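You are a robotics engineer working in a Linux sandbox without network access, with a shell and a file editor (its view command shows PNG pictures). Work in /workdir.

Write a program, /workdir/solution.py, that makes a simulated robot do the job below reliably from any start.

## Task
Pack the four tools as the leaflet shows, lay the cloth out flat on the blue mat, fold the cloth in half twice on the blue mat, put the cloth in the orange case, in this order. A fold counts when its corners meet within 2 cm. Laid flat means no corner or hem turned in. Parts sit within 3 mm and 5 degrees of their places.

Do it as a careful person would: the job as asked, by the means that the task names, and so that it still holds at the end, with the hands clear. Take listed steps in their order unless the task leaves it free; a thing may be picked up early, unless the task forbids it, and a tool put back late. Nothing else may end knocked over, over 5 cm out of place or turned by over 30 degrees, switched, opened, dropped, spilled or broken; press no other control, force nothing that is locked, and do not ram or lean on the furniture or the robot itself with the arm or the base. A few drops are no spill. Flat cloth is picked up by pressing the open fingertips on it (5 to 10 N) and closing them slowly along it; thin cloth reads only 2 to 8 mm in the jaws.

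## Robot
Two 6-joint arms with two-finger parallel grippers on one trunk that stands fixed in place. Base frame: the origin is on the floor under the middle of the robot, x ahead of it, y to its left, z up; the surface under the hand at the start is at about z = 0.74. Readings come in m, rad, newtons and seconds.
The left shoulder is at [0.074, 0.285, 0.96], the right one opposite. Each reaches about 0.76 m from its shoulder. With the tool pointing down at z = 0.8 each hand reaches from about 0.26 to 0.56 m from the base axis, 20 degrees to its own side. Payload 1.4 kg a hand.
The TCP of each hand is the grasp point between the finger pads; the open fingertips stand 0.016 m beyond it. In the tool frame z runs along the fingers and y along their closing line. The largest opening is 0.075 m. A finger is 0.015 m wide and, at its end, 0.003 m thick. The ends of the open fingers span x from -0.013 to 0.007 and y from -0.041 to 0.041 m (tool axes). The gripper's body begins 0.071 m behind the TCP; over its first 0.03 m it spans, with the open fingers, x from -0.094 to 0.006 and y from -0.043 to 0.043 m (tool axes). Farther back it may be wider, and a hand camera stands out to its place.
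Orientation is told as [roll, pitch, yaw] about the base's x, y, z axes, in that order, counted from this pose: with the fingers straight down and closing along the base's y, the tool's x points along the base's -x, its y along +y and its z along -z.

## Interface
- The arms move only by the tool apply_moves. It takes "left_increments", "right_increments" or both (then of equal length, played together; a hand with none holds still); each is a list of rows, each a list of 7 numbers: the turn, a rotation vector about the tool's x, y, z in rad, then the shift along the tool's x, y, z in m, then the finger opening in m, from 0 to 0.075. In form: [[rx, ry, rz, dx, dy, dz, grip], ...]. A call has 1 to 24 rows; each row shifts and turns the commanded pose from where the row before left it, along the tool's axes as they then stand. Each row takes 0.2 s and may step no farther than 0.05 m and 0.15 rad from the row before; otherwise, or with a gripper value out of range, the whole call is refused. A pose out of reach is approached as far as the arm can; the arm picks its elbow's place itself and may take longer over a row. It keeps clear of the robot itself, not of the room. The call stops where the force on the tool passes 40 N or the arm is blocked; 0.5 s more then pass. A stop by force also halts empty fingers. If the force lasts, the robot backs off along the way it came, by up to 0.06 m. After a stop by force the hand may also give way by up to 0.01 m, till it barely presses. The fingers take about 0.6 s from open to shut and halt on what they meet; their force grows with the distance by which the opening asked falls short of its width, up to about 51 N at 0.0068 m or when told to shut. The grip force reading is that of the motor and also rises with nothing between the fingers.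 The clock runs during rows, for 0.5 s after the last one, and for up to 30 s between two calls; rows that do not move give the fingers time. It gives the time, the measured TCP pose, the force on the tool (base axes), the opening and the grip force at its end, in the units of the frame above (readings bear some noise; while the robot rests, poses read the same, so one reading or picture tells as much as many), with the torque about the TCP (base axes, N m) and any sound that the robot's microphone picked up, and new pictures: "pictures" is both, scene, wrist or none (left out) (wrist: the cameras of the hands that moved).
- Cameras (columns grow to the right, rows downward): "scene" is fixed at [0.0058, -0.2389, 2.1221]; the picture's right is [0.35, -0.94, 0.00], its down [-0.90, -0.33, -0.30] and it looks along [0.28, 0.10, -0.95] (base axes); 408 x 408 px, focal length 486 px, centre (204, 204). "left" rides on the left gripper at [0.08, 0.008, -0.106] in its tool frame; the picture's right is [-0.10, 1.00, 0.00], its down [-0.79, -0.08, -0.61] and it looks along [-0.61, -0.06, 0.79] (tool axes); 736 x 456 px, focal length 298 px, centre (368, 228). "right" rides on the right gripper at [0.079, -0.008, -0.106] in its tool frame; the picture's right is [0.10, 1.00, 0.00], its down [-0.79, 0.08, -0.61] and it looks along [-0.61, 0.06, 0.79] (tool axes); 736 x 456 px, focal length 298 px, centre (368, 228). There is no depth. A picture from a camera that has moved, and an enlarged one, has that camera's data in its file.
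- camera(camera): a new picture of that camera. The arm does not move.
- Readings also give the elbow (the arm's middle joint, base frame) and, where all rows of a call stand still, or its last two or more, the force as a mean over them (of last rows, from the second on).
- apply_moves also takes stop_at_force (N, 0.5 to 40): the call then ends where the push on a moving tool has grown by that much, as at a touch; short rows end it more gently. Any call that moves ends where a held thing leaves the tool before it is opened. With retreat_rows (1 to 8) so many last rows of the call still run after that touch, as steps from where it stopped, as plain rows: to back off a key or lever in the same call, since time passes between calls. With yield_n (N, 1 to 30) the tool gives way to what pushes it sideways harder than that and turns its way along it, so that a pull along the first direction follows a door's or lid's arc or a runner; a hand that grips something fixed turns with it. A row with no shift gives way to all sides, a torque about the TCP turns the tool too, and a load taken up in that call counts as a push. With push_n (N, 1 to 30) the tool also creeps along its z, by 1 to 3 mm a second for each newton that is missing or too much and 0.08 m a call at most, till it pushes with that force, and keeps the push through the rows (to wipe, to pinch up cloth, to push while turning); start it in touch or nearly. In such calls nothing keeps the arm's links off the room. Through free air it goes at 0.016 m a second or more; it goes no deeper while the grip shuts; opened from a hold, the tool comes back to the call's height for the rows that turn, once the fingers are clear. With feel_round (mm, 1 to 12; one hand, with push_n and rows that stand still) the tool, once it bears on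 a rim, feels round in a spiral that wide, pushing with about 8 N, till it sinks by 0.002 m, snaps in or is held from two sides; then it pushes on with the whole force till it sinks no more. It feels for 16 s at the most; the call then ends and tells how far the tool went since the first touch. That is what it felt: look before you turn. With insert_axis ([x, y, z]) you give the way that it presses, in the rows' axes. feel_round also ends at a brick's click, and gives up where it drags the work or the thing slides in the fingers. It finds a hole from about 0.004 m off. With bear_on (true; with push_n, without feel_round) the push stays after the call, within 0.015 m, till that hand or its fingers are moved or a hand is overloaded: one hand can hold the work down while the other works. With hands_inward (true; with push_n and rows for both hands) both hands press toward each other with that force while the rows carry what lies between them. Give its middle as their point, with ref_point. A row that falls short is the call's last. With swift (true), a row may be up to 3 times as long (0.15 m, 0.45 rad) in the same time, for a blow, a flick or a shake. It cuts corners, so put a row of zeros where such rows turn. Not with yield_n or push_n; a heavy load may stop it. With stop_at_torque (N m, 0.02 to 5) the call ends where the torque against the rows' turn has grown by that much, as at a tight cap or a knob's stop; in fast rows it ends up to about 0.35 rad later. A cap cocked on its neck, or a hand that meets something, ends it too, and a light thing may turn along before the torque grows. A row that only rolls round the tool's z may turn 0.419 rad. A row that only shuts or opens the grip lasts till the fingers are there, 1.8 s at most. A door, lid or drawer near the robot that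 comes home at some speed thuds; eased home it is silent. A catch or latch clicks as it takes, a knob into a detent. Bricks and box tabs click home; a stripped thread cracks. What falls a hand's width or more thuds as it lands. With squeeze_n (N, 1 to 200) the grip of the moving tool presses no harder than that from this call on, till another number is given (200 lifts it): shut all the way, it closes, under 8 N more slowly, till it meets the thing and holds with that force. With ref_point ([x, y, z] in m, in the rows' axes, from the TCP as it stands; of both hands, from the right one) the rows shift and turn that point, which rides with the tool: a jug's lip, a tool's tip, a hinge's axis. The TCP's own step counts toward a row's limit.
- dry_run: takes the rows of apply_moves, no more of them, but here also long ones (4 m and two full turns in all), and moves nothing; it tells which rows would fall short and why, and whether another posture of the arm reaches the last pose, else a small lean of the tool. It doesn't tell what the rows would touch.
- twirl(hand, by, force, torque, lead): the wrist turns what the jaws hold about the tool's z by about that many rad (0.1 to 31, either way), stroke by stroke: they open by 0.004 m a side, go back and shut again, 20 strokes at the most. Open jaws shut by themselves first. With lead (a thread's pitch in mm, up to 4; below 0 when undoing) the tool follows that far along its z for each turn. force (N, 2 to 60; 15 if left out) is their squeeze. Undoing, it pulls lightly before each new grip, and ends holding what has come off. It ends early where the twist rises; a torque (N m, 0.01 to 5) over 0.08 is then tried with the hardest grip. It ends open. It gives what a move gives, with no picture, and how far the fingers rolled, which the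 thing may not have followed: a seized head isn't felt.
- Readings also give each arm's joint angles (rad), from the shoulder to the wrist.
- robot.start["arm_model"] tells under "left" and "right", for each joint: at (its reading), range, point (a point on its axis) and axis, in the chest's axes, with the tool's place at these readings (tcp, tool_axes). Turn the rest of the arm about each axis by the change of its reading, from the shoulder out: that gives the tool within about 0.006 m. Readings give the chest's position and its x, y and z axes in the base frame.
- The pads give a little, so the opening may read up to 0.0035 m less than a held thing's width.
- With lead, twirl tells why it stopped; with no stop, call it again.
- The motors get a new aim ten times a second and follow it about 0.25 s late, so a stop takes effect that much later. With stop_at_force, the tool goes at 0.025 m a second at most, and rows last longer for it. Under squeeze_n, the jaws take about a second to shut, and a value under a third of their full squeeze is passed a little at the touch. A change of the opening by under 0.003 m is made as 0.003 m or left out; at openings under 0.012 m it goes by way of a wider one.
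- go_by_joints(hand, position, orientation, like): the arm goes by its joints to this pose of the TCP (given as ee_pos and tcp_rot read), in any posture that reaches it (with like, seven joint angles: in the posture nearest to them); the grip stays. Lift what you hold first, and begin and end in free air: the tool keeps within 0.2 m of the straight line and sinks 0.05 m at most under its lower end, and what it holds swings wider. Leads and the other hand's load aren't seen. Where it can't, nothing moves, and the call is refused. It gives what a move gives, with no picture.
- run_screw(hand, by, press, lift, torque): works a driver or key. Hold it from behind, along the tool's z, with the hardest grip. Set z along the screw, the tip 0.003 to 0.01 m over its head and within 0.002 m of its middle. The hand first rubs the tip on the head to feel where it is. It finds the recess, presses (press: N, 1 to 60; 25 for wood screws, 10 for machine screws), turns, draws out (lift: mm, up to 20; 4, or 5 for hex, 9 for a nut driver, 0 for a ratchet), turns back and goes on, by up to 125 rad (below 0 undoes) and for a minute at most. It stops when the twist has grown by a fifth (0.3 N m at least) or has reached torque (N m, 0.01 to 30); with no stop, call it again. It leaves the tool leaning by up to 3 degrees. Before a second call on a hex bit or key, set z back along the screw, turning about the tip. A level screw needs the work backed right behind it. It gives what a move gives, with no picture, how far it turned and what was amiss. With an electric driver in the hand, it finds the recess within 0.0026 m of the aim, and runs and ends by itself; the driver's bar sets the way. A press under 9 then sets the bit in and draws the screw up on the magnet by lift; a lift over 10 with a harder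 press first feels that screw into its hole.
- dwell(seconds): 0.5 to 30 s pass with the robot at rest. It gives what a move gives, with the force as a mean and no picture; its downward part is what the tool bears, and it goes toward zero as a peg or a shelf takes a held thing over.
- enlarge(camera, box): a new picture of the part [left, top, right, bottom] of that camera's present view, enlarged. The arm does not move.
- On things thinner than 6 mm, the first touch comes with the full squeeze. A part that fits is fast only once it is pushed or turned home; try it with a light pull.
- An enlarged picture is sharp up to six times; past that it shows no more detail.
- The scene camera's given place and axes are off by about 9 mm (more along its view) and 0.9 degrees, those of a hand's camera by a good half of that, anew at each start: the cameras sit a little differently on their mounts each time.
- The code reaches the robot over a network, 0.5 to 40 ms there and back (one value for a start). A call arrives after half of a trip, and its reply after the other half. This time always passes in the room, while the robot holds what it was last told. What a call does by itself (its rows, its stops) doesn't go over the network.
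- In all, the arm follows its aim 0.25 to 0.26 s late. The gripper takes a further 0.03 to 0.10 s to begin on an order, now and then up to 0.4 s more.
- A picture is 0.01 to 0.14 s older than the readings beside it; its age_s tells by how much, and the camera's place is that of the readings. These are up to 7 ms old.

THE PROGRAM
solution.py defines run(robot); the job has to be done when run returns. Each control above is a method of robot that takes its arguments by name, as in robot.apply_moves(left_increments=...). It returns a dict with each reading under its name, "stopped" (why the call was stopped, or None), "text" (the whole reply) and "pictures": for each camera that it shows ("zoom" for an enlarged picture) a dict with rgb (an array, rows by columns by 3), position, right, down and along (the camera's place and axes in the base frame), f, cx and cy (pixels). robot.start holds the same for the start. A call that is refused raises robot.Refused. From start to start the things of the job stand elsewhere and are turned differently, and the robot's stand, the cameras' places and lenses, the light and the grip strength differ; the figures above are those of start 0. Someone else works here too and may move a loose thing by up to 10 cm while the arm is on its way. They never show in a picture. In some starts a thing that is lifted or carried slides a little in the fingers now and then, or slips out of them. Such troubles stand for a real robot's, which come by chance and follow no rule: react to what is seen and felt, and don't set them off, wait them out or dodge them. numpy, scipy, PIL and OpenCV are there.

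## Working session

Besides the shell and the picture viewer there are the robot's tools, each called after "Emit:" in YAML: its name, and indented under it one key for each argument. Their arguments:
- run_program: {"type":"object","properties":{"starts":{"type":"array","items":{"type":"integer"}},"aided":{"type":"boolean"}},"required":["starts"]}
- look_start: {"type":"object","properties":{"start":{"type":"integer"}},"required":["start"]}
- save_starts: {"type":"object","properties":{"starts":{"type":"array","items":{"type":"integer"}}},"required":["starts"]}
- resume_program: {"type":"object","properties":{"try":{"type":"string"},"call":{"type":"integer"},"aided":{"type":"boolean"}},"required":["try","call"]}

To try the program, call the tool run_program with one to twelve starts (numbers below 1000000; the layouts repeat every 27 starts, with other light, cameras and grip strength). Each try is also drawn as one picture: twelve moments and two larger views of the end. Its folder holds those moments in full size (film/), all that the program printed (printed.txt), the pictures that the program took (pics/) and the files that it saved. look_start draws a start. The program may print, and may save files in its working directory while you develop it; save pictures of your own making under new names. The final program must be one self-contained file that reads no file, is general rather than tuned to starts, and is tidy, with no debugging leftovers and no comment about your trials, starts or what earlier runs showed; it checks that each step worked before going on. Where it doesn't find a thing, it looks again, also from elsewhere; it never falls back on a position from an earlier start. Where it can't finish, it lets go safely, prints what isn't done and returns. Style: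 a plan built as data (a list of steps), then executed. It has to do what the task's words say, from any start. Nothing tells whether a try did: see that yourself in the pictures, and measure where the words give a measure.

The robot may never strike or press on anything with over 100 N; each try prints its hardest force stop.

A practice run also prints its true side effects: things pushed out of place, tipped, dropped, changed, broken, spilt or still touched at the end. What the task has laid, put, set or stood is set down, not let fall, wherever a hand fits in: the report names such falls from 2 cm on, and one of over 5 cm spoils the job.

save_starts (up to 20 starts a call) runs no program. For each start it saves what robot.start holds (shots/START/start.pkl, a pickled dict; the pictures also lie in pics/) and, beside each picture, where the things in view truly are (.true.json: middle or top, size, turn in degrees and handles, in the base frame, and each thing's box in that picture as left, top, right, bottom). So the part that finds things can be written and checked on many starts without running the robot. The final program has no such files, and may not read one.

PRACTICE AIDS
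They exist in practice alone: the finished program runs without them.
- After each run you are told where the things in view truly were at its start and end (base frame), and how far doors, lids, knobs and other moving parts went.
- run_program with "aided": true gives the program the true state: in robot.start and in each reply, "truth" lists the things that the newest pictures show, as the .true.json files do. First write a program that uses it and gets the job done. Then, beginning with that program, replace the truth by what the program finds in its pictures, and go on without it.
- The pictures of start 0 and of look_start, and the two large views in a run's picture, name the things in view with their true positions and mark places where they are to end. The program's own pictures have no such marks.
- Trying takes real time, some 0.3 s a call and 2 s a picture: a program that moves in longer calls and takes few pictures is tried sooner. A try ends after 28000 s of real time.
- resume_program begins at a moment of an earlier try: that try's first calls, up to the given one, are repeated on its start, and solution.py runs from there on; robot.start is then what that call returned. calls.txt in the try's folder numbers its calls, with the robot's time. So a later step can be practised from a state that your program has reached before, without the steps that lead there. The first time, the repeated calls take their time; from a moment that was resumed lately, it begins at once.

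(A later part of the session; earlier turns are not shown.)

```bash
cd /workdir/dev; ls src; wc -l src/*.py; cat src/75_fold.py
```

```text
05_dbg.py
10_geometry.py
15_shapes.py
20_vision.py
30_arm.py
40_rig.py
50_things.py
52_bench.py
55_packing.py
60_sheet.py
70_cloth.py
75_fold.py
80_plan.py
    80 src/05_dbg.py
   192 src/10_geometry.py
    84 src/15_shapes.py
   237 src/20_vision.py
   133 src/30_arm.py
   335 src/40_rig.py
   201 src/50_things.py
   124 src/52_bench.py
   276 src/55_packing.py
   146 src/60_sheet.py
   550 src/70_cloth.py
   223 src/75_fold.py
    46 src/80_plan.py
  2627 total
# ------------------------------------------------ folding and stowing the cloth

SLANT, SPINEWARD = along(np.radians([55, -55]))


def check_fold(rig, ahead, breadth):
    """Make sure that the cloth's outline is half a cloth long toward ahead, and of the given breadth."""
    rig.sheet = watch_mat(rig)
    DBG.cloth("once" if breadth > 0.2 else "twice"); DBG.checkpoint(sheet_views=[v.n for v in rig.sheet.views])  #dbg
    lengths, dents, bulges = rig.sheet.sides(ahead)
    errors = lengths - [CLOTH / 2, breadth, CLOTH / 2, breadth]
    if errors.min() < -0.028 or errors.max() > 0.02 or max(dents.max(), bulges.max()) > 0.02:
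        raise Trouble("the fold is not neat")


def lay_doubled(rig, site, way):
    """Lay the cloth, which hangs from its middle line, on a site, with that line toward way."""
    depth = CLOTH / 2 - 0.015
    end = site + (depth - CLOTH / 4) * way
    lay_out(rig, depth, end - (depth + 0.04) * way, end, left_of(way), doubled=True)


def fold_once(rig):
    """Lift the cloth by its middle line and lay it down doubled, at a slant that lets both hands get at it again."""
    pinches = []
    for hand, side in (("right", 0), ("left", 2)):
        spot, inward = rig.sheet.side_middle(AHEAD, side)
        can_turn = abs(wrap(bearing(inward) + bearing(SLANT) - bearing(spot - shoulder(hand)[:2]))) < 2.1
        pinches.append(Pinch(hand, spot + 0.014 * inward, left_of(inward), (2 if can_turn else -2) * inward, play=0.1, leeway=0.0))
    take_cloth(rig, rig.sheet, pinches, [(WIDE, FIRM)], exactly=True)
    DBG.cloth("pinched")  #dbg
    half = (np.abs(left_of(SLANT)) / 2 + SLANT / 4) * CLOTH
    lay_doubled(rig, site_on_mat(rig, [0.42, 0.02 + rig.mat[1] / 3], half, margin=0.009), SLANT)
    topple_ridge(rig, SIDE, SLANT)
    check_fold(rig, SLANT, CLOTH)


def edge_seen(view, spot, inward, level=MAT_Z):
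    """Where the cloth begins on the line through a spot, and how much of it is bare up to an upper layer's edge."""
    lanes, steps = np.linspace(-0.016, 0.016, 17), np.arange(-0.035, 0.06, 0.0004)
    pixels = view.pixels(at(spot + lanes[:, None, None] * left_of(inward) + steps[:, None] * inward, level))
    first = ndimage.median_filter((view.sample(is_yellowish(view.rgb), pixels) > 0.5).argmax(1), 5)
    if first.min() == 0:
        raise Trouble("the cloth has been moved")
    shade = np.log(view.sample(cv2.blur(view.rgb[..., :2].sum(-1), (5, 1)), pixels) + 10)
    line = np.abs(ndimage.convolve1d(shade, np.r_[0.5, [0] * 3, -1, [0] * 3, 0.5])).clip(0, 0.06)
    inside = np.arange(8, 50)
    line = np.take_along_axis(line, np.minimum(first[:, None] + inside, len(steps) - 1), 1)
    ends = [functools.reduce(lambda score, lane: ndimage.maximum_filter1d(score, 5) + lane, line[::way]) for way in (1, -1)]
    DBG.log("line", [round(0.4 * inside[end.argmax()], 1) for end in ends], round(ends[0].max() / len(lanes), 3), round(float(np.median(line)), 3))  #dbg
    bare = 0.0004 * min(inside[end.argmax()] for end in ends) * (ends[0].max() > 0.04 * len(lanes))
    return spot + np.percentile(steps[first], 75) * inward, bare


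class Stance:
    """Open fingertips that stand at the cloth's rim and close along it. Their toe is the side that faces outward."""

    def __init__(self, rig, hand, spot, inward):
        self.rig, self.hand, self.arm, self.spot, self.inward = rig, hand, rig.arms[hand], spot, inward

    def toe_offset(self, R):
        """The way from the TCP to the toe, or to the point under it if the heel is lower."""
        toe = -np.sign(R[:2, 0] @ self.inward) * TOE
        return R @ [toe, 0.0, TIP] - max(2 * toe * R[2, 0], 0) * UP

    @property
    def toe(self):
        return self.arm.pose[0] + self.toe_offset(self.arm.pose[1])

    def pose(self, toe, R):
        return at(toe, MAT_Z) - self.toe_offset(R), R

    def sight(self):
        """How far the toe stands inside the rim, and how far the upper layer ends inside it."""
        toe = self.toe
        rim, bare = edge_seen(self.rig.look(self.hand, closely=True), toe[:2], self.inward, toe[2] - 0.001)
        DBG.log("toe", self.hand, np.round([(toe[:2] - rim) @ self.inward, (toe[:2] - self.spot) @ left_of(self.inward), (rim - self.spot) @ self.inward, bare, toe[2] - MAT_Z], 4) * 1000, np.round(np.degrees(attitude(self.arm.pose[1]))))  #dbg
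        return (toe[:2] - rim) @ self.inward, bare

    def take(self, R, newtons, depth, layered=False):
        """From above, set the toe down at a depth inside the rim, or inside the upper layer's edge."""
        target = edge_seen(self.rig.look(self.hand, learn=False), self.spot, self.inward)[0] + depth * self.inward
        for _ in range(6):
            press_down(self.rig, {self.hand: self.pose(target, R)}, newtons)
            inside, bare = self.sight()
            error = np.array([inside - depth - layered * bare, (self.toe[:2] - self.spot) @ left_of(self.inward)])
            if abs(error[0]) < 0.0018 and abs(error[1]) < 0.003:
                return inside
            target = target - 0.75 * np.clip(error, -0.012, 0.012) @ [self.inward, left_of(self.inward)]
        raise Trouble("the fingers find no footing at the cloth's rim")

    def step_on_lower_layer(self, on_heel, on_toe):
        """Draw the upper layer back with the heel till the toe is over the lower one, and rock onto the toe."""
        inside = self.take(on_heel, 5.0, -0.0055, layered=True)
        target = self.toe[:2]
        for _ in range(6):
            if inside > 0.0008:
                break
            target = target + (0.002 - inside) * self.inward
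            self.rig.go(self.hand, *self.arm.pressing(*self.pose(target, on_heel), 5.0, 2.0 * self.inward), step=0.005, rest=1)
            inside = self.sight()[0]
        DBG.cloth("bared")  #dbg
        self.rig.go(self.hand, *self.arm.pressing(*self.pose(self.toe[:2], on_toe), FIRM), rows=5, rest=1)
        if self.sight()[0] < -0.0015:
            raise Trouble("the lower layer could not be bared")


def fold_again(rig):
    """Lift the doubled cloth by its short middle line and lay it down in four layers.

    A pinch takes only the layer that it stands on and what lies above, so one hand must stand on the lower layer.
    """
    middles = {"right": rig.sheet.side_middle(SLANT, 3), "left": rig.sheet.side_middle(SLANT, 1)}
    edge, crease = (Stance(rig, hand, spot + 0.0025 * left_of(SLANT), inward) for hand, (spot, inward) in middles.items())
    poses = plan_pinches(rig, rig.sheet, [
        Pinch(stance.hand, stance.spot + 0.01 * stance.inward, left_of(stance.inward), weight * stance.inward, play=0.1, leeway=0.0, tilt=tilt)
        for stance, weight, tilt in ((edge, 9, 0.5), (crease, 3, 0.25))], WIDE, force=FIRM)
    if poses is None:
        raise Trouble("the hands have no room at the doubled cloth")
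    on_heel, (p, R), aside = aim(attitude(poses["right"][1])[0], -0.1), poses["left"], rot_z(0.4)
    rig.travel({"right": (edge.pose(edge.spot, on_heel)[0] + 0.035 * UP, on_heel, WIDE),
                "left": (shoulder("left") + aside @ (p - shoulder("left")) + 0.05 * UP, aside @ R, WIDE)}, rest=1)
    edge.step_on_lower_layer(on_heel, poses["right"][1])
    rig.go("left", p + 0.05 * UP, R)
    for depth in (0.0025, 0.005, 0.008):
        rig.go("left", p + 0.03 * UP, R, WIDE, rest=1)
        crease.take(R, FIRM, depth)
        close_on_cloth(rig, poses, dict.fromkeys(poses, np.zeros(3)), WIDE, FIRM)
        rig.shift(poses, 0.025 * UP, step=0.02, rest=1)
        poses = {"left": (p, R)}
        if rig.arms["left"].holding:
            break
    view = rig.look("right", learn=False)
    beneath = place((*edge.spot, bearing(edge.inward)), box(np.linspace(0.012, 0.022, 5), np.linspace(-0.015, 0.015, 9), (MAT_Z,)))
    left_behind = view.sample(is_yellowish(view.rgb), view.pixels(beneath)).mean()
    DBG.log("beneath", round(left_behind, 2), [arm.opening for arm in rig.arms.values()]); DBG.cloth("pinched"); rig.look("left", learn=False)  #dbg
    if left_behind > 0.85 or not all(arm.holding for arm in rig.arms.values()):
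        raise Trouble("the doubled cloth could not be pinched")
    lay_doubled(rig, site_on_mat(rig, [max(rig.mat[0] - 0.06, 0.355), 0.02 + 0.7 * rig.mat[1]], CLOTH / 4 + 0.03), SPINEWARD)
    rig.shift(SIDE, np.zeros(3), grip=0.026, rows=2, rest=1)
    rig.shift(SIDE, 0.07 * UP, step=0.018)
    check_fold(rig, SPINEWARD, CLOTH / 2)


def take_spine(rig, sheet, width=0.034, bank=0.9):
    """Bank the right hand, push its lower finger along the mat to the folded cloth's spine, and shut it there."""
    def pose(angles, inside, height=0.0):
        R = aim(*parts(angles))
        lower_tip = turned(R, np.array([0.0, 0.0, TIP]) - np.sign(R[..., 2, 1:2]) * [0.0, width / 2 + 0.0035, 0.0])
        return at(spine + inside * inward, MAT_Z + height) - lower_tip + TOE * np.abs(R[..., 2, :1]) * UP, R

    def cost(angles):
        postures = np.array([arm.joints_for(*pose(angles, *where)) for where in ((-0.015, 0.03), (0.012, 0.0))])
        return (norm((angles - wanted) / [0.5, 0.3, 0.5]) ** 2
                + 6 * rig.lack({"right": postures}, width, gap=0.014, slack=0.05).max(0) ** 2)

    arm, (spine, inward) = rig.arms["right"], sheet.side_middle(SPINEWARD, 1)
    wanted = np.array([bearing(-left_of(inward)), 0.0, bank])
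    angles = minimise(cost, [wanted], 0.2)
    DBG.log("scoop", np.round(np.degrees(angles - wanted)), round(cost(angles), 2))  #dbg
    rig.travel({"right": (*pose(angles, -0.015, 0.035), width)}, rest=1)
    sheet.trimmed([rig.look("right", learn=False)], 0.85)
    press_down(rig, {"right": pose(angles, -0.012)}, 2.5)
    inside = 0.012
    for _ in range(3):
        rig.go("right", *arm.pressing(*pose(angles, inside), 2.5, 2.0 * inward), step=0.007, rest=1)
        short = (pose(angles, 0.004)[0] - arm.pose[0])[:2] @ inward
        DBG.log("slid", round(short, 4))  #dbg
        if short < 0.004:
            break
        inside += min(short, 0.012)
    rig.set_grip("right", 0.0, rest=2)
    rig.carry([{"right": (arm.tip + at(0.008 * inward, 0.025), (angles[0], 0, 0.3))}], step=0.02, rest=1)
    if not arm.holding:
        raise Trouble("the folded cloth could not be pinched")
    return inward


def stow_cloth(rig):
    """Draw the folded cloth by its spine over the rim into the case, so low that it trails flat."""
    rig.park("left")
    find_case(rig)
    middle, inward = rig.poses[CASE.name][0][:2], take_spine(rig, rig.sheet)
    rig.look("right", learn=False); DBG.cloth("taken")  #dbg
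    arm, way, drag = rig.arms["right"], -left_of(AHEAD), 0.12
    tail, last_tail = arm.tip[:2] + drag * inward, middle + (CLOTH / 4 - 0.01 - drag) * way
    reach = norm(last_tail - tail)
    curve = interpolate.CubicHermiteSpline([0, 1], [tail, last_tail], [-0.7 * reach * inward, 1.3 * reach * way])
    heading, stops = attitude(arm.pose[1])[0] - bearing(-inward), []
    for share in np.linspace(0, 1, 16)[1:]:
        forward_way = unit(curve(share, 1))
        spot = curve(share) + drag * forward_way
        height = np.interp((spot - middle) @ way, [-0.19, -0.13, -0.03, 0.03, 0.06], [0.04, 0.07, 0.075, 0.045, 0.012])
        stops.append({"right": (at(spot, MAT_Z + height), heading + bearing(forward_way))})
    carry_cloth(rig, stops, step=0.018)
    rig.shift(["right"], np.zeros(3), grip=0.03, rows=2, rest=1)
    rig.shift(["right"], 0.08 * UP, step=0.018)
    DBG.cloth("stowed")  #dbg


def check_case(rig):
    """Make sure that the cloth lies folded on the case's floor."""
    p, R = pose = rig.poses[CASE.name]
    walls = [carried(box((x - half_x, x + half_x), (y - half_y, y + half_y), (0, top - TABLE_Z)), *pose)
             for (x, y), (half_x, half_y), top in CASE_WALLS]
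    spots, views = patch_of_table(p[:2] + [0.02, 0.0], 0.11, 0.09), []
    for _ in range(3):
        views.append(rig.survey("right", spots, (0.22, 0.35), upright=2, away_from=[view.p for view in views]))
    sheet = Sheet([view.behind(walls) for view in views], FLOOR_Z + 0.004)
    DBG.log("incase", np.round(np.abs((at(sheet.rim, 0.0) - p) @ R)[:, :2].max(0), 3)); sheet.sides(-left_of(AHEAD))  #dbg
    if np.abs((at(sheet.rim, 0.0) - p) @ R)[:, :2].max() > 0.11 or not 0.21 < sheet.area < 0.32:
        raise Trouble("the cloth does not lie folded in the case")


def check_tools(rig):
    """Make sure that all tools are still down in their pockets."""
    spots, views = [chained(rig.poses[CASE.name], tool.pocket)[0] + rise * UP for tool in TOOLS for rise in (0, tool.height)], []
    astray = TOOLS
    while astray and len(views) < 3:
        views.append(rig.survey("right", spots, (0.25, 0.45), lowest=0.92, away_from=[view.p for view in views]))
        astray = [tool for tool in astray if not is_packed(rig, tool, views[-1:])]
    if astray:
        raise Trouble("not in its pocket: " + ", ".join(tool.name for tool in astray))
```

```bash
cd /workdir/dev; cat src/70_cloth.py
```

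```text
# ------------------------------------------------------- handling the cloth

HEM = 0.008
WIDE, FIRM = 0.044, 18.0
PINCH_TRIES = ((0.042, FIRM), (WIDE, FIRM), (0.052, FIRM))
# Shares of the way and of the height by which a hanging cloth is laid; on so round an arc its lower edge trails.
LAYING_ARC = ((0.0, 1.03), (0.18, 0.93), (0.37, 0.8), (0.6, 0.57), (0.81, 0.26), (0.93, 0.05), (1.0, 0.0))
# Places (x, y to the hand's side, z) and headings from which the hands watch a mat whose middle is at x = 0.41.
WATCHES = ((0.285, 0.115, 1.0, 0.0), (0.50, 0.14, 0.92, -1.5))


class Pinch:
    """A place to take the cloth, closing along a line give or take play.

    From a side, the outer finger stands just inside spot and does all the closing; else spot is their middle.
    The fingers may stand up to leeway from there so as to be wholly on the cloth.
    """

    def __init__(self, hand, spot, closing, wide_side=(0, 0), from_side=False, play=0.5, leeway=0.012, tilt=0.0):
        self.hand, self.spot, self.closing, self.wide_side = hand, spot, closing, np.asarray(wide_side)
        self.from_side, self.play, self.leeway, self.tilt = from_side, play, leeway, tilt

    def middle(self, width):
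        return self.spot + self.from_side * self.closing * (width / 2 + HEM)

    def pose(self, middle, heading, tilt):
        R = aim(heading, tilt)
        return at(np.broadcast_to(middle, R.shape[:-2] + (2,)), MAT_Z + TOE * np.abs(np.sin(tilt))) - TIP * R[..., 2], R

    def draw(self, R, width):
        """The hand's shift while it closes, which leaves the inner finger and the cloth under it at rest."""
        return self.from_side * np.sign(R[..., :2, 1] @ self.closing)[..., None] * R[..., 1] * width / 2

    def awkwardness(self, heading, tilt):
        turn = wrap(heading - bearing(left_of(self.closing)), np.pi)
        return (0.4 * (turn / self.play) ** 2 + (tilt - self.tilt) ** 2
                + 0.5 * (norm(self.wide_side) - along(heading) @ self.wide_side))


def plan_pinches(rig, sheet, pinches, width=PINCH_TRIES[0][0], stroke=(0.0, 0.0), force=10.0):
    """Poses by hand for one pinch or for two at once; None if there is no room for them."""
    middles = [pinch.middle(width) for pinch in pinches]

    def poses(angles):
        return {pinch.hand: pinch.pose(middles[k], *parts(angles[..., k, :])) for k, pinch in enumerate(pinches)}

    def lack(angles):
        postures, commands = {}, {}
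        for pinch, (p, R) in zip(pinches, poses(angles).values()):
            arm = rig.arms[pinch.hand]
            q = arm.joints_for(np.array([p + 0.035 * UP, p, p + pinch.draw(R, width) + at(stroke, 0.0)]), R)
            postures[pinch.hand], commands[pinch.hand] = q, np.concatenate([q[:1], arm.strained(q[1:], -force * UP)])
        return rig.lack(postures, width, gap=0.014, slack=0.05, commands=commands).max(0)

    def cost(angles):
        return 6 * lack(angles) ** 2 + sum(pinch.awkwardness(*parts(angles[..., k, :])) for k, pinch in enumerate(pinches))

    choices = [[(bearing(pinch.closing) + side * np.pi / 2, tilt) for side in (-1, 1) for tilt in (-0.45, -0.2, 0, 0.2, 0.45)]
               for pinch in pinches]
    best = minimise(cost, list(itertools.product(*choices)), [[pinch.play, 0.2] for pinch in pinches], count=60)
    middles = [middle + sheet.footing(pose, width, pinch.leeway)
               for middle, pinch, pose in zip(middles, pinches, poses(best).values())]
    if lack(best) > 0.6:
        best = minimise(cost, [best], 0.08, rounds=3, count=60)
    DBG.log("plan", np.round(np.degrees(best)).tolist(), round(lack(best), 2), round(cost(best), 2))  #dbg
    return poses(best) if lack(best) < 0.8 and cost(best) < 7 else None


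def press_down(rig, poses, newtons, exactly=False):
    """From just above, set the fingertips down at poses and press; exactly, by trial touches that show how far they miss."""
    def pressing(force):
        return {hand: (*rig.arms[hand].pressing(p - misses[hand], R, force), None) for hand, (p, R) in poses.items()}

    def descent():
        return [{hand: (p - misses[hand] + height * UP, R, None) for hand, (p, R) in poses.items()}
                for height in (0.014, 0.004)] + [pressing(3.0)]

    misses, stops = dict.fromkeys(poses, np.zeros(3)), None
    for _ in range(2 * exactly):
        rig.trace(descent(), step=0.02, rest=1)
        errors = {hand: at(rig.arms[hand].pose[0] - p, 0.0) for hand, (p, R) in poses.items()}
        DBG.log("touch", {h: np.round(e[:2] * 1000, 1).tolist() for h, e in errors.items()})  #dbg
        if max(map(norm, errors.values())) < 0.0023:
            stops = []
            break
        misses = {hand: misses[hand] + 0.9 * np.clip(errors[hand], -0.012, 0.012) for hand in poses}
    rig.trace((descent() if stops is None else stops) + [pressing(newtons)], step=0.02, rest=1)
    DBG.log("pressed", newtons, {h: np.round((rig.arms[h].pose[0] - poses[h][0]) * 1000).tolist() for h in poses})  #dbg


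def close_on_cloth(rig, poses, draws, width, force):
    """Shut the pressing fingers; if the robot stops, press again before going on."""
    def pressing(shares, grip):
        return {hand: (*rig.arms[hand].pressing(p + shares[hand] * draws[hand], R, force, 100 * draws[hand]), grip)
                for hand, (p, R) in poses.items()}

    poses = {hand: (at(rig.arms[hand].pose[0], p[2]), R) for hand, (p, R) in poses.items()}
    for _ in range(3):
        rows = 1 + int(max(rig.arms[hand].grip for hand in poses) / 0.0065) * any(draw.any() for draw in draws.values())
        if rig.trace([pressing(dict.fromkeys(poses, 1.0), 0.0)], rows=rows, rest=2):
            break
        rig.trace([pressing({hand: 1 - rig.arms[hand].grip / width for hand in poses}, None)], rows=2)
    DBG.log("shut", {h: (rig.arms[h].opening, np.round((rig.arms[h].pose[0] - poses[h][0] - draws[h]) * 1000).tolist()) for h in poses})  #dbg


def take_cloth(rig, sheet, pinches, tries=PINCH_TRIES, exactly=False):
    """Pinch the cloth and lift it a little."""
    for width, force in tries:
        poses = plan_pinches(rig, sheet, pinches, width, force=force)
        if poses is None:
            break
        rig.travel({hand: (p + 0.035 * UP, R, width) for hand, (p, R) in poses.items()}, rest=1)
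        sheet = sheet.trimmed([rig.look(hand, learn=False) for hand in poses], 0.94 if exactly else 0.5)
        for pinch in pinches:
            p, R = poses[pinch.hand]
            poses[pinch.hand] = p + at(sheet.footing((p, R), width, pinch.leeway), 0.0), R
        press_down(rig, poses, force, exactly)
        close_on_cloth(rig, poses, {pinch.hand: pinch.draw(poses[pinch.hand][1], width) for pinch in pinches}, width, force)
        rig.shift(poses, 0.025 * UP, step=0.02, rest=1)
        DBG.log("PINCH", width, {h: (rig.arms[h].opening, np.round(np.degrees(attitude(R)[:2])).tolist(), np.round(p[:2], 3).tolist()) for h, (p, R) in poses.items()})  #dbg
        pinches = [pinch for pinch in pinches if not rig.arms[pinch.hand].holding]
        if not pinches:
            return
    raise Trouble("the cloth could not be pinched")


def carry_cloth(rig, stops, **options):
    """Take the cloth through stops of {hand: (fingertips, heading)}."""
    rig.carry([{hand: (tip, (heading, 0, 0)) for hand, (tip, heading) in stop.items()} for stop in stops], **options)
    if not all(rig.arms[hand].holding for hand in stops[0]):
        raise Trouble("the cloth slipped out of the fingers")


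def run_up(rig, end, way, depth):
    """Where the hands begin to draw out a hanging cloth along the base's x axis."""
    return np.array([np.clip(end[0] - way[0] * (depth + 0.06), 0.235, rig.mat[0] + 0.21), end[1]])


def lay_out(rig, depth, start, end, across, doubled=False):
    """Let the cloth hang to a depth between the hands, and draw it out while their middle goes from start to end.

    The left hand ends to the across side. A doubled cloth is lifted clear before it is moved; any other is pulled taut.
    """
    def hands_line():
        return (rig.arms["left"].tip - rig.arms["right"].tip)[:2]

    def stop(point, span, share=1.0):
        half = at(along(bearing(line) + share * turn) * span / 2, 0.0)
        return {hand: (point + SIDE[hand] * half, headings[hand] + share * turn) for hand in SIDE}

    middle, line = (rig.arms["left"].tip + rig.arms["right"].tip) / 2, hands_line()
    turn = wrap(bearing(across) - bearing(line))
    headings = {hand: attitude(arm.pose[1])[0] for hand, arm in rig.arms.items()}
    span, top, floor, stops = norm(line), MAT_Z + depth + 0.045, 0.024, []
    if doubled:
        span, middle[2], floor = span + 0.004, top - 0.015, 0.011
        stops = [stop(middle, span, 0.0)]
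    for u in np.linspace(0.15, 1, 6):
        point = at(middle[:2] + (start - middle[:2]) * u ** 2, middle[2] + (top - middle[2]) * np.sin(u * np.pi / 2))
        stops.append(stop(point, span, min(1.0, 1.3 * u)))
    carry_cloth(rig, stops, rest=2)
    for _ in range(0 if doubled else 4):
        span = norm(hands_line()) + 0.055
        carry_cloth(rig, [stop(at(start, top), span)], step=0.012, rest=1)
        DBG.log("stretch", round(span, 3), round(norm(hands_line()), 3))  #dbg
        if span - norm(hands_line()) > 0.024 or span > 1.4 * CLOTH:
            span = norm(hands_line()) + 0.016
            break
    DBG.cloth("hung")  #dbg
    carry_cloth(rig, [stop(at(start + share * (end - start), MAT_Z + floor + height * (depth + 0.007 - floor)), span)
                      for share, height in LAYING_ARC], step=0.028)
    DBG.cloth("laid")  #dbg
    return norm(hands_line())


def topple_ridge(rig, hands, outward, **options):
    """Open so that the inner finger stays and then brushes the pinched ridge over."""
    rig.shift(hands, at(0.02 * outward, 0.003), grip=0.04, rows=4, rest=1, **options)
    rig.shift(hands, at(0.025 * outward, 0.006), at(0.03 * outward, 0.06), step=0.018, **options)
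    DBG.cloth("released")  #dbg


def press_hem_flat(rig, sheet, outward, width=0.046, force=6.0):
    """Set the pinched corners down, press them, and open while drawing them outward."""
    stroke = (width / 2 + 0.012) * outward
    starts = {hand: arm.tip[:2] - 0.012 * outward for hand, arm in rig.arms.items()}
    poses = plan_pinches(rig, sheet, [Pinch(hand, start + stroke, outward, -8 * rig.arms[hand].pose[1][:2, 0], play=0.6, leeway=0.0)
                                      for hand, start in starts.items()], width)
    if poses is None:
        return topple_ridge(rig, SIDE, outward)
    rig.trace([{hand: (*rig.arms[hand].pressing(p - at(stroke, 0.0), R, force), 0.0) for hand, (p, R) in poses.items()}],
              step=0.012, rest=1)
    rig.trace([{hand: (*rig.arms[hand].pressing(p, R, force, 2.0 * outward), width) for hand, (p, R) in poses.items()}],
              rows=8, rest=2)
    rig.shift(SIDE, 0.06 * UP, step=0.025)
    DBG.cloth("released")  #dbg


def unpinch(rig, width=0.044):
    """Set pinched ridges down and spread them again."""
    poses = {hand: arm.pressing(arm.pose[0] + (MAT_Z + 0.004 - arm.tip[2]) * UP, arm.pose[1], 5.0)
             for hand, arm in rig.arms.items() if arm.holding}
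    if poses:
        rig.trace([{hand: (*pose, None) for hand, pose in poses.items()}], step=0.015)
        rig.trace([{hand: (*pose, width) for hand, pose in poses.items()}], rows=5, rest=1)
        rig.shift(poses, 0.05 * UP)


def lift_hands(rig, hands):
    for hand in hands:
        if rig.arms[hand].tip[2] < MAT_Z + 0.05:
            rig.shift([hand], (MAT_Z + 0.085 - rig.arms[hand].tip[2]) * UP)


def put_cloth_down(rig):
    """Lower whatever the hands still hold of the cloth onto the mat, and let go."""
    rig.recover()
    holding = {hand: arm for hand, arm in rig.arms.items() if arm.holding}
    lift_hands(rig, [hand for hand in SIDE if hand not in holding])
    if any(arm.tip[2] > MAT_Z + 0.05 for arm in holding.values()):
        for hand in SIDE.keys() - holding:
            rig.park(hand)
        middle = np.mean([arm.tip[:2] for arm in holding.values()], 0)
        shift = site_on_mat(rig, np.maximum(middle, [0.36, -1.0]), 0.1) - middle
        rig.carry([{hand: (arm.tip + share * at(shift, MAT_Z + 0.02 - arm.tip[2]), (attitude(arm.pose[1])[0], 0, 0))
                    for hand, arm in holding.items()} for share in (0.25, 0.5, 0.75, 1.0)])
    unpinch(rig)


def patch_of_table(middle, half_x, half_y):
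    spots = at(middle, MAT_Z) + box(np.linspace(-half_x, half_x, 5), np.linspace(-half_y, half_y, 5), (0,))
    return spots[spots[:, 0] > 0.19]


def complete_sheet(rig, views, hands):
    """The cloth's outline, with more views of whatever part of it is hidden."""
    sheet = Sheet(views)
    for _ in range(2):
        if len(sheet.hidden) < 12:
            break
        spots = at(sheet.hidden[::len(sheet.hidden) // 12], MAT_Z)
        hand = min(hands, key=lambda h: norm(spots.mean(0) - shoulder(h)))
        sheet = Sheet(sheet.views + [rig.survey(hand, spots, (0.25, 0.45), upright=2)])
    return sheet


def watch_mat(rig):
    """The cloth's outline as both hands see it from above the mat's near side and from above its far corners."""
    views = []
    for x, aside, z, heading in sorted(WATCHES, key=lambda watch: abs(watch[0] - rig.arms["left"].tip[0])):
        x += (rig.mat[0] - 0.41) * 3 * (x - 0.285)
        wishes = {hand: ([x, 0.8 * rig.mat[1] + side * aside, z], (side * heading, 0, 0)) for hand, side in SIDE.items()}
        poses, _ = rig.posed(wishes, {hand: (None, aim(*angles)) for hand, (_, angles) in wishes.items()}, OPEN, gap=0.03)
        rig.travel({hand: (*pose, None) for hand, pose in poses.items()}, rest=1)
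        views += [rig.look(hand) for hand in SIDE]
    try:
        return complete_sheet(rig, views, SIDE)
    except Trouble:
        return find_cloth(rig)


def watch_patch(rig, hand, patch):
    """The cloth's outline on a patch of the table, from two sides."""
    view = rig.survey(hand, patch, (0.25, 0.45), upright=2)
    return Sheet([view, rig.survey(hand, patch, (0.25, 0.45), upright=2, away_from=[view.p])])


def find_cloth(rig):
    """Look for the cloth beside the mat, on it and in the case."""
    for shift in ([0.0, 0.33], [0.0, 0.05], [-0.05, -0.28], [0.1, 0.45], [-0.05, 0.55]):
        hand = "left" if shift[1] > 0 else "right"
        rig.park(OTHER[hand])
        view = rig.survey(hand, patch_of_table(rig.mat[:2] + shift, 0.15, 0.17), (0.3, 0.5), upright=2)
        try:
            rough = Sheet([view])
        except Trouble:
            continue
        spots = at(rough.rim[::len(rough.rim) // 20], MAT_Z)
        return complete_sheet(rig, [view, rig.survey(hand, spots, (0.3, 0.5), upright=2, away_from=[view.p])], [hand])
    raise Trouble("the cloth is nowhere to be seen")


# -------------------------------------------------------- spreading the cloth

def site_on_mat(rig, wanted, half, margin=0.022):
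    """The place nearest to a wanted one at which a thing of some half size lies on the mat."""
    play = np.maximum(MAT_HALF - half - margin, 0)
    return np.clip(wanted, rig.mat[:2] - play, rig.mat[:2] + play)


def cloth_site(rig):
    return site_on_mat(rig, [0.40, max(0.0, 0.02 + rig.mat[1] / 2)], CLOTH / 2)


def hem_pinch(hand, corner, other_end, inward, doubled):
    """A pinch at one end of an edge whose ridge runs along that edge; farther in, it takes a doubled cloth's top layer."""
    deep = 0.022 * (doubled and corner.angle > 1.15)
    way = unit(other_end - corner.point)
    spot = corner.point + (0.014 + deep) * way + deep * inward
    return Pinch(hand, spot, inward, 0.3 * way, from_side=True, leeway=0.024)


def lay_by_hem(rig, sheet, way):
    """Lay the cloth, held at both ends of an edge, a little beyond its site. Gives the side that trailed."""
    hem, site = 0.048, cloth_site(rig)
    site[0] = np.clip(site[0] + 0.04 * way[0], 0.36, 0.44)
    end = site + way * (CLOTH / 2 - hem - 0.012)
    lay_out(rig, CLOTH - hem, run_up(rig, end, way, CLOTH - hem), end, left_of(AHEAD))
    press_hem_flat(rig, sheet, way)
    return -way


def fetch_cloth(rig, sheet):
    """Lift the cloth straight up from in or beside the case, and draw it out on the mat."""
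    rig.park("left")
    spots = sheet.spots(sheet.mask)[::20]
    room = np.min([block.distance(at(spots, MAT_Z + 0.01)) for block in rig.blocks[CASE.name]], 0)
    spot = spots[np.minimum(room - 0.03, sheet.depth(spots) - 0.01).argmax()]
    take_cloth(rig, sheet, [Pinch("right", spot, left_of(AHEAD), 0.5 * AHEAD, play=1.5)])
    x, y = 0.36, rig.mat[1]
    carry_cloth(rig, [{"right": (tip, 0.3)} for tip in (at(spot, 0.9), at(spot, 1.0), (0.34, spot[1], 1.14), (x, y - 0.1, 1.14),
                                                       (x, y - 0.03, 0.98), (x, y + 0.08, 0.8))])
    put_cloth_down(rig)


def open_crumple(rig, sheet, tried):
    """Find an edge of a crumpled cloth and lay it out by that edge. Gives the side that trailed.

    Drawn out by a tip, the cloth ends in a corner; spread between tip and corner, a third corner trails.
    """
    rig.park("right")
    tips = sorted(sheet.corners(), key=lambda c: min(c.flaw, 0.9 + 0.5 * c.angle) - 8 * norm(c.point - sheet.middle)
                  + sum(norm(c.point - spot) < 0.03 for spot in tried))
    pinches = (Pinch("left", tip.point + 0.02 * tip.inward, left_of(tip.inward), -0.3 * tip.inward, play=1.0) for tip in tips)
    pinch = next((pinch for pinch in pinches if plan_pinches(rig, sheet, [pinch])), None)
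    if pinch is None:
        raise Trouble("no tip of the cloth is in reach")
    tried.append(pinch.spot)
    take_cloth(rig, sheet, [pinch], ((0.040, 10.0),) + PINCH_TRIES[1:])
    left, y = rig.arms["left"], max(rig.mat[1] - 0.17, -0.13)
    heading = attitude(left.pose[1])[0]
    carry_cloth(rig, [{"left": stop} for stop in (
        (at(left.tip, 0.86), heading), ((0.18 + left.tip[0] / 2, left.tip[1], 1.02), heading / 2),
        ((0.36, (left.tip[1] + y) / 2, 1.13), 0.0), ((0.33, y + 0.04, 1.16), -0.3), ((0.32, y, 1.15), -0.4))], rest=2)
    carry_cloth(rig, [{"left": stop} for stop in (
        ((0.34, y + 0.07, 1.09), -0.2), ((0.38, y + 0.19, 0.99), 0.3), ((0.42, y + 0.3, 0.87), 0.8), ((0.45, y + 0.39, 0.77), 1.2))])
    DBG.cloth("drawn")  #dbg

    sheet = watch_patch(rig, "right", patch_of_table([0.35, y + 0.1], 0.09, 0.11))
    tail = Corner(sheet, int(norm(sheet.rim - left.tip[:2]).argmax()))
    side = int(tail.lengths[1] > tail.lengths[0])
    edge = tail.stretches[side]
    spot = edge[min(len(edge) - 8, 25)] if len(edge) > 20 else tail.point
    inward = unit(unit(left.tip[:2] - spot) + (1 - 2 * side) * left_of(unit(edge[-1] - edge[0])))
    take_cloth(rig, sheet, [Pinch("right", spot + 0.02 * inward, left_of(inward), play=1.2, leeway=0.016)])
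    y = max(rig.mat[1] + 0.03, 0.02)
    end = np.array([0.30, y])
    span = lay_out(rig, 0.22, run_up(rig, end, -AHEAD, 0.22), end, left_of(AHEAD))
    topple_ridge(rig, ["right"], -AHEAD)

    sheet = watch_patch(rig, "right", patch_of_table([0.46, y], 0.09, 0.13))
    corners = [c for c in sheet.corners() if norm(c.point - left.tip[:2]) > 0.15] or sheet.corners()
    apex = max(corners, key=lambda c: c.point[0] - 0.015 * min(c.flaw, 2) + 0.2 * min(norm(c.point - left.tip[:2]), CLOTH))
    DBG.log("apex", round(span, 3), np.round(apex.point, 3), round(apex.flaw, 1))  #dbg
    inward = left_of(unit(left.tip[:2] - apex.point))
    take_cloth(rig, sheet, [hem_pinch("right", apex, left.tip[:2], inward, span > 1.12 * CLOTH)])
    return lay_by_hem(rig, sheet, AHEAD)


def likely_edges(sheet, trailing):
    """Pairs of corners, with the cloth on their left, likeliest to be the ends of an edge first; not the one just held."""
    hindmost = (sheet.rim @ trailing).max()
    edges = []
    for first, second in itertools.permutations(sheet.corners(), 2):
        ends = np.array([first.point, second.point])
        length, inward = norm(ends[1] - ends[0]), left_of(unit(ends[1] - ends[0]))
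        beyond = ((ends[0] - sheet.rim) @ inward).max()
        doubt = (2 * abs(length - CLOTH) + 1.2 * beyond + 0.02 * (min(first.flaw, 2.5) + min(second.flaw, 2.5))
                 + 0.1 * (hindmost - ends @ trailing).sum() + 0.015 * abs(inward[1]) * (sheet.area > 0.8))
        if length > 0.19 and doubt < 0.3 and inward @ trailing < 0.7:
            edges.append((doubt, first, second))
    return [edge[1:] for edge in sorted(edges, key=lambda edge: edge[0])]


def lay_by_edge(rig, sheet, trailing, doubled):
    """Lift the cloth by both ends of an edge and lay it on its site. Gives the side that trailed, or None."""
    for ends in likely_edges(sheet, trailing)[:4]:
        inward = left_of(unit(ends[1].point - ends[0].point))
        shares = [(("right", "left"), AHEAD), (("left", "right"), -AHEAD)][::1 if inward[0] < 0 else -1]
        for hands, way in shares[:1 if abs(inward[0]) > 0.6 else 2]:
            pinches = [hem_pinch(hands[k], ends[k], ends[1 - k].point, inward, doubled) for k in (0, 1)]
            if plan_pinches(rig, sheet, pinches, force=FIRM):
                DBG.log("edge", np.round([c.point for c in ends], 3).tolist(), doubled, way[0])  #dbg
                take_cloth(rig, sheet, pinches)
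                return lay_by_hem(rig, sheet, way)
    return None


def slide_cloth(rig, sheet, stroke, width=0.07, force=4.5):
    """Press on the edge that faces a way and draw the cloth along, which unrolls what is turned under behind.

    Tells whether the hands had room for it.
    """
    way = unit(stroke)
    right, left = sheet.quad(way)[1:3]
    shares = ({hand: 0.5 + 0.35 * side * np.sign(way[0]) for hand, side in SIDE.items()} if abs(way[0]) > 0.7
              else {"left" if way[1] > 0 else "right": 0.5})
    poses = plan_pinches(rig, sheet, [Pinch(hand, right + share * (left - right) - 0.016 * way, unit(left - right), play=0.4, leeway=0.03)
                                      for hand, share in shares.items()], width, stroke + 0.02 * way, force)
    DBG.log("slide", np.round(stroke, 3), poses is not None)  #dbg
    if poses is None:
        return False
    rig.travel({hand: (p + 0.035 * UP, R, width) for hand, (p, R) in poses.items()})
    press_down(rig, poses, force)
    rig.trace([{hand: (*rig.arms[hand].pressing(p + at(stroke, 0.0), R, force, 0.9 * force * way), None)
                for hand, (p, R) in poses.items()}], step=0.012, rest=1)
    DBG.log("stroke", round(norm(stroke), 3), [round((rig.arms[h].pose[0] - p)[:2] @ way, 3) for h, (p, R) in poses.items()])  #dbg
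    rig.shift(poses, 0.04 * UP, step=0.025)
    DBG.cloth("stroked")  #dbg
    return True


def iron_corner(rig, sheet, corner, width=0.07, force=6.0):
    """Pin the cloth with one finger while the other strokes outward over a corner."""
    inward = unit(sheet.middle - corner)
    for hand in sorted(SIDE, key=lambda hand: norm(corner - shoulder(hand)[:2])):
        pinch = Pinch(hand, corner - 0.034 * inward, inward, from_side=True, leeway=0.0)
        poses = plan_pinches(rig, sheet, [pinch], width, force=force)
        DBG.log("iron", np.round(corner, 3), hand, poses is not None)  #dbg
        if poses is not None:
            p, R = poses[hand]
            start = p + 0.85 * pinch.draw(R, width)
            rig.travel({hand: (start + 0.035 * UP, R, 0.15 * width)})
            press_down(rig, {hand: (start, R)}, force)
            rig.go(hand, *rig.arms[hand].pressing(p, R, force, -2.0 * inward), width, rows=8, rest=2)
            rig.shift([hand], 0.06 * UP, step=0.025)
            DBG.cloth("ironed")  #dbg
            return


def room_on_mat(rig, sheet, way):
    """How far the cloth can slide along one of the base's axes before it leaves the mat or comes under the trunk."""
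    border = place((0, 0, -rig.mat[2]), sheet.rim - rig.mat[:2]) @ way
    room = np.abs(way) @ MAT_HALF - 0.003 - border.max()
    return min(room, sheet.rim[:, 0].min() - 0.195) if way[0] < 0 else room


def unevenness(sheet):
    """How far the outline is from a whole square; up to one, the cloth lies flat."""
    lengths, dents, bulges = sheet.sides()
    return max((1 - sheet.area) / 0.035, (CLOTH - lengths.min()) / 0.014, dents.max() / 0.009, bulges.max() / 0.013,
               -sheet.depth(sheet.square()).min() / 0.0105)


def shortfalls(sheet):
    """How much the cloth's outline is too short and too narrow."""
    square = sheet.square()
    return CLOTH - norm(np.roll(square, -1, 0) - square).reshape(2, 2).mean(0)


def lies_square(sheet):
    """Whether the cloth lies open and along the mat's sides, but for a hem or a corner."""
    lengths, frame = sheet.sides()[0], sheet.frame()
    return (sheet.area > 0.8 and lengths.min() > CLOTH - 0.075 and lengths.max() < CLOTH + 0.03
            and abs(bearing(frame[1] - frame[0])) < 0.3)


def centring_stroke(rig, sheet):
    """The slide that brings a flat cloth onto its site, or None if it lies well there."""
    offset = cloth_site(rig) - sheet.middle
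    for way in (AHEAD, -AHEAD, left_of(AHEAD), -left_of(AHEAD)):
        if room_on_mat(rig, sheet, -way) < 0 or offset @ way > 0.045:
            return np.clip(offset @ way + 0.005, 0.025, 0.06) * way
    return None


def smoothing_stroke(rig, sheet, way):
    """The slide that unrolls most: on along a way, or away from a side's hem or from the bluntest corner."""
    square, (_, dents, bulges), (short, narrow) = sheet.square(), sheet.sides(), shortfalls(sheet)
    if narrow > max(short, 0.012):
        way = left_of(AHEAD) * (1 if dents[0] + bulges[0] > dents[2] + bulges[2] else -1)
    elif short < 0.008:
        way = AHEAD * np.sign(sheet.middle - square[sheet.depth(square).argmin()])
    way = way if room_on_mat(rig, sheet, way) > 0.018 else -way
    DBG.log("smooth", round(short, 3), round(narrow, 3), way)  #dbg
    return min(room_on_mat(rig, sheet, way) + 0.004, 0.055) * way


class Spreading:
    """What has been done to the cloth since it was last a crumple."""

    def __init__(self, rig):
        self.rig, self.tips, self.areas = rig, [], []
        self.trailing = self.way = -AHEAD
        self.just_laid, self.touches = False, []

    def slide(self, sheet, stroke):
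        self.just_laid, self.way = False, unit(stroke) if stroke[0] else self.way
        self.touches.append("slide")
        return slide_cloth(self.rig, sheet, stroke)

    def smooth(self, sheet):
        """Slide the cloth and iron its corners by turns: the blunt ones, and those of a hem that has not unrolled."""
        square, hemmed = sheet.square(), shortfalls(sheet)[0] > 0.012
        curled = square[(sheet.depth(square) < -0.009) | hemmed & ((square - sheet.middle) @ self.trailing < 0)]
        if len(curled) == 0 or "slide" not in self.touches[-1:] or unevenness(sheet) > 4:
            return self.slide(sheet, smoothing_stroke(self.rig, sheet, self.way))
        self.touches.append("iron")
        for corner in curled:
            iron_corner(self.rig, sheet, corner)
        return True

    def lay(self, sheet):
        """Lay the cloth by an edge; where that has led nowhere, start afresh from a tip."""
        areas, hint = self.areas + [sheet.area], self.trailing * self.just_laid
        self.areas, self.just_laid, self.touches, trailing = areas, False, [], None
        if sheet.middle[1] < self.rig.mat[1] - 0.13:
            return fetch_cloth(self.rig, sheet)
        stuck = len(areas) > 3 and sheet.area < min(0.6, max(areas[:-3]) + 0.05)
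        if (np.abs(sheet.middle - self.rig.mat[:2]) < MAT_HALF).all() and not stuck:
            trailing = lay_by_edge(self.rig, sheet, hint, len(areas) > 1 and sheet.area < min(0.62, areas[-2] + 0.04))
        if trailing is None:
            self.areas, trailing = [], open_crumple(self.rig, sheet, self.tips)
        self.trailing, self.way, self.just_laid = trailing, trailing, True


def spread_cloth(rig):
    """Lay the cloth out and smooth it, again and again if need be, till its outline is a whole square on the mat."""
    spreading, look = Spreading(rig), find_cloth if rig.sheet is None else watch_mat
    for turn in range(30):
        try:
            rig.sheet = sheet = look(rig)
            look, touches = watch_mat, len(spreading.touches)
            DBG.checkpoint(sheet_views=[v.n for v in sheet.views], spreading={k: v for k, v in vars(spreading).items() if k != "rig"})  #dbg
            if lies_square(sheet) and unevenness(sheet) < 1 + 0.3 * (touches > 3) + max(turn - 14, 0) / 25:
                stroke = centring_stroke(rig, sheet)
                if stroke is None:
                    DBG.log("FLAT"); DBG.cloth("flat")  #dbg
                    return
                helped = touches < 9 and spreading.slide(sheet, stroke)
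            else:
                helped = lies_square(sheet) and touches < (6 if unevenness(sheet) < 3 else 3) and spreading.smooth(sheet)
            if not helped:
                spreading.lay(sheet)
        except Trouble as trouble:
            DBG.log("TROUBLE", trouble, where(trouble))  #dbg
            put_cloth_down(rig)
    raise Trouble("the cloth does not lie flat")
```

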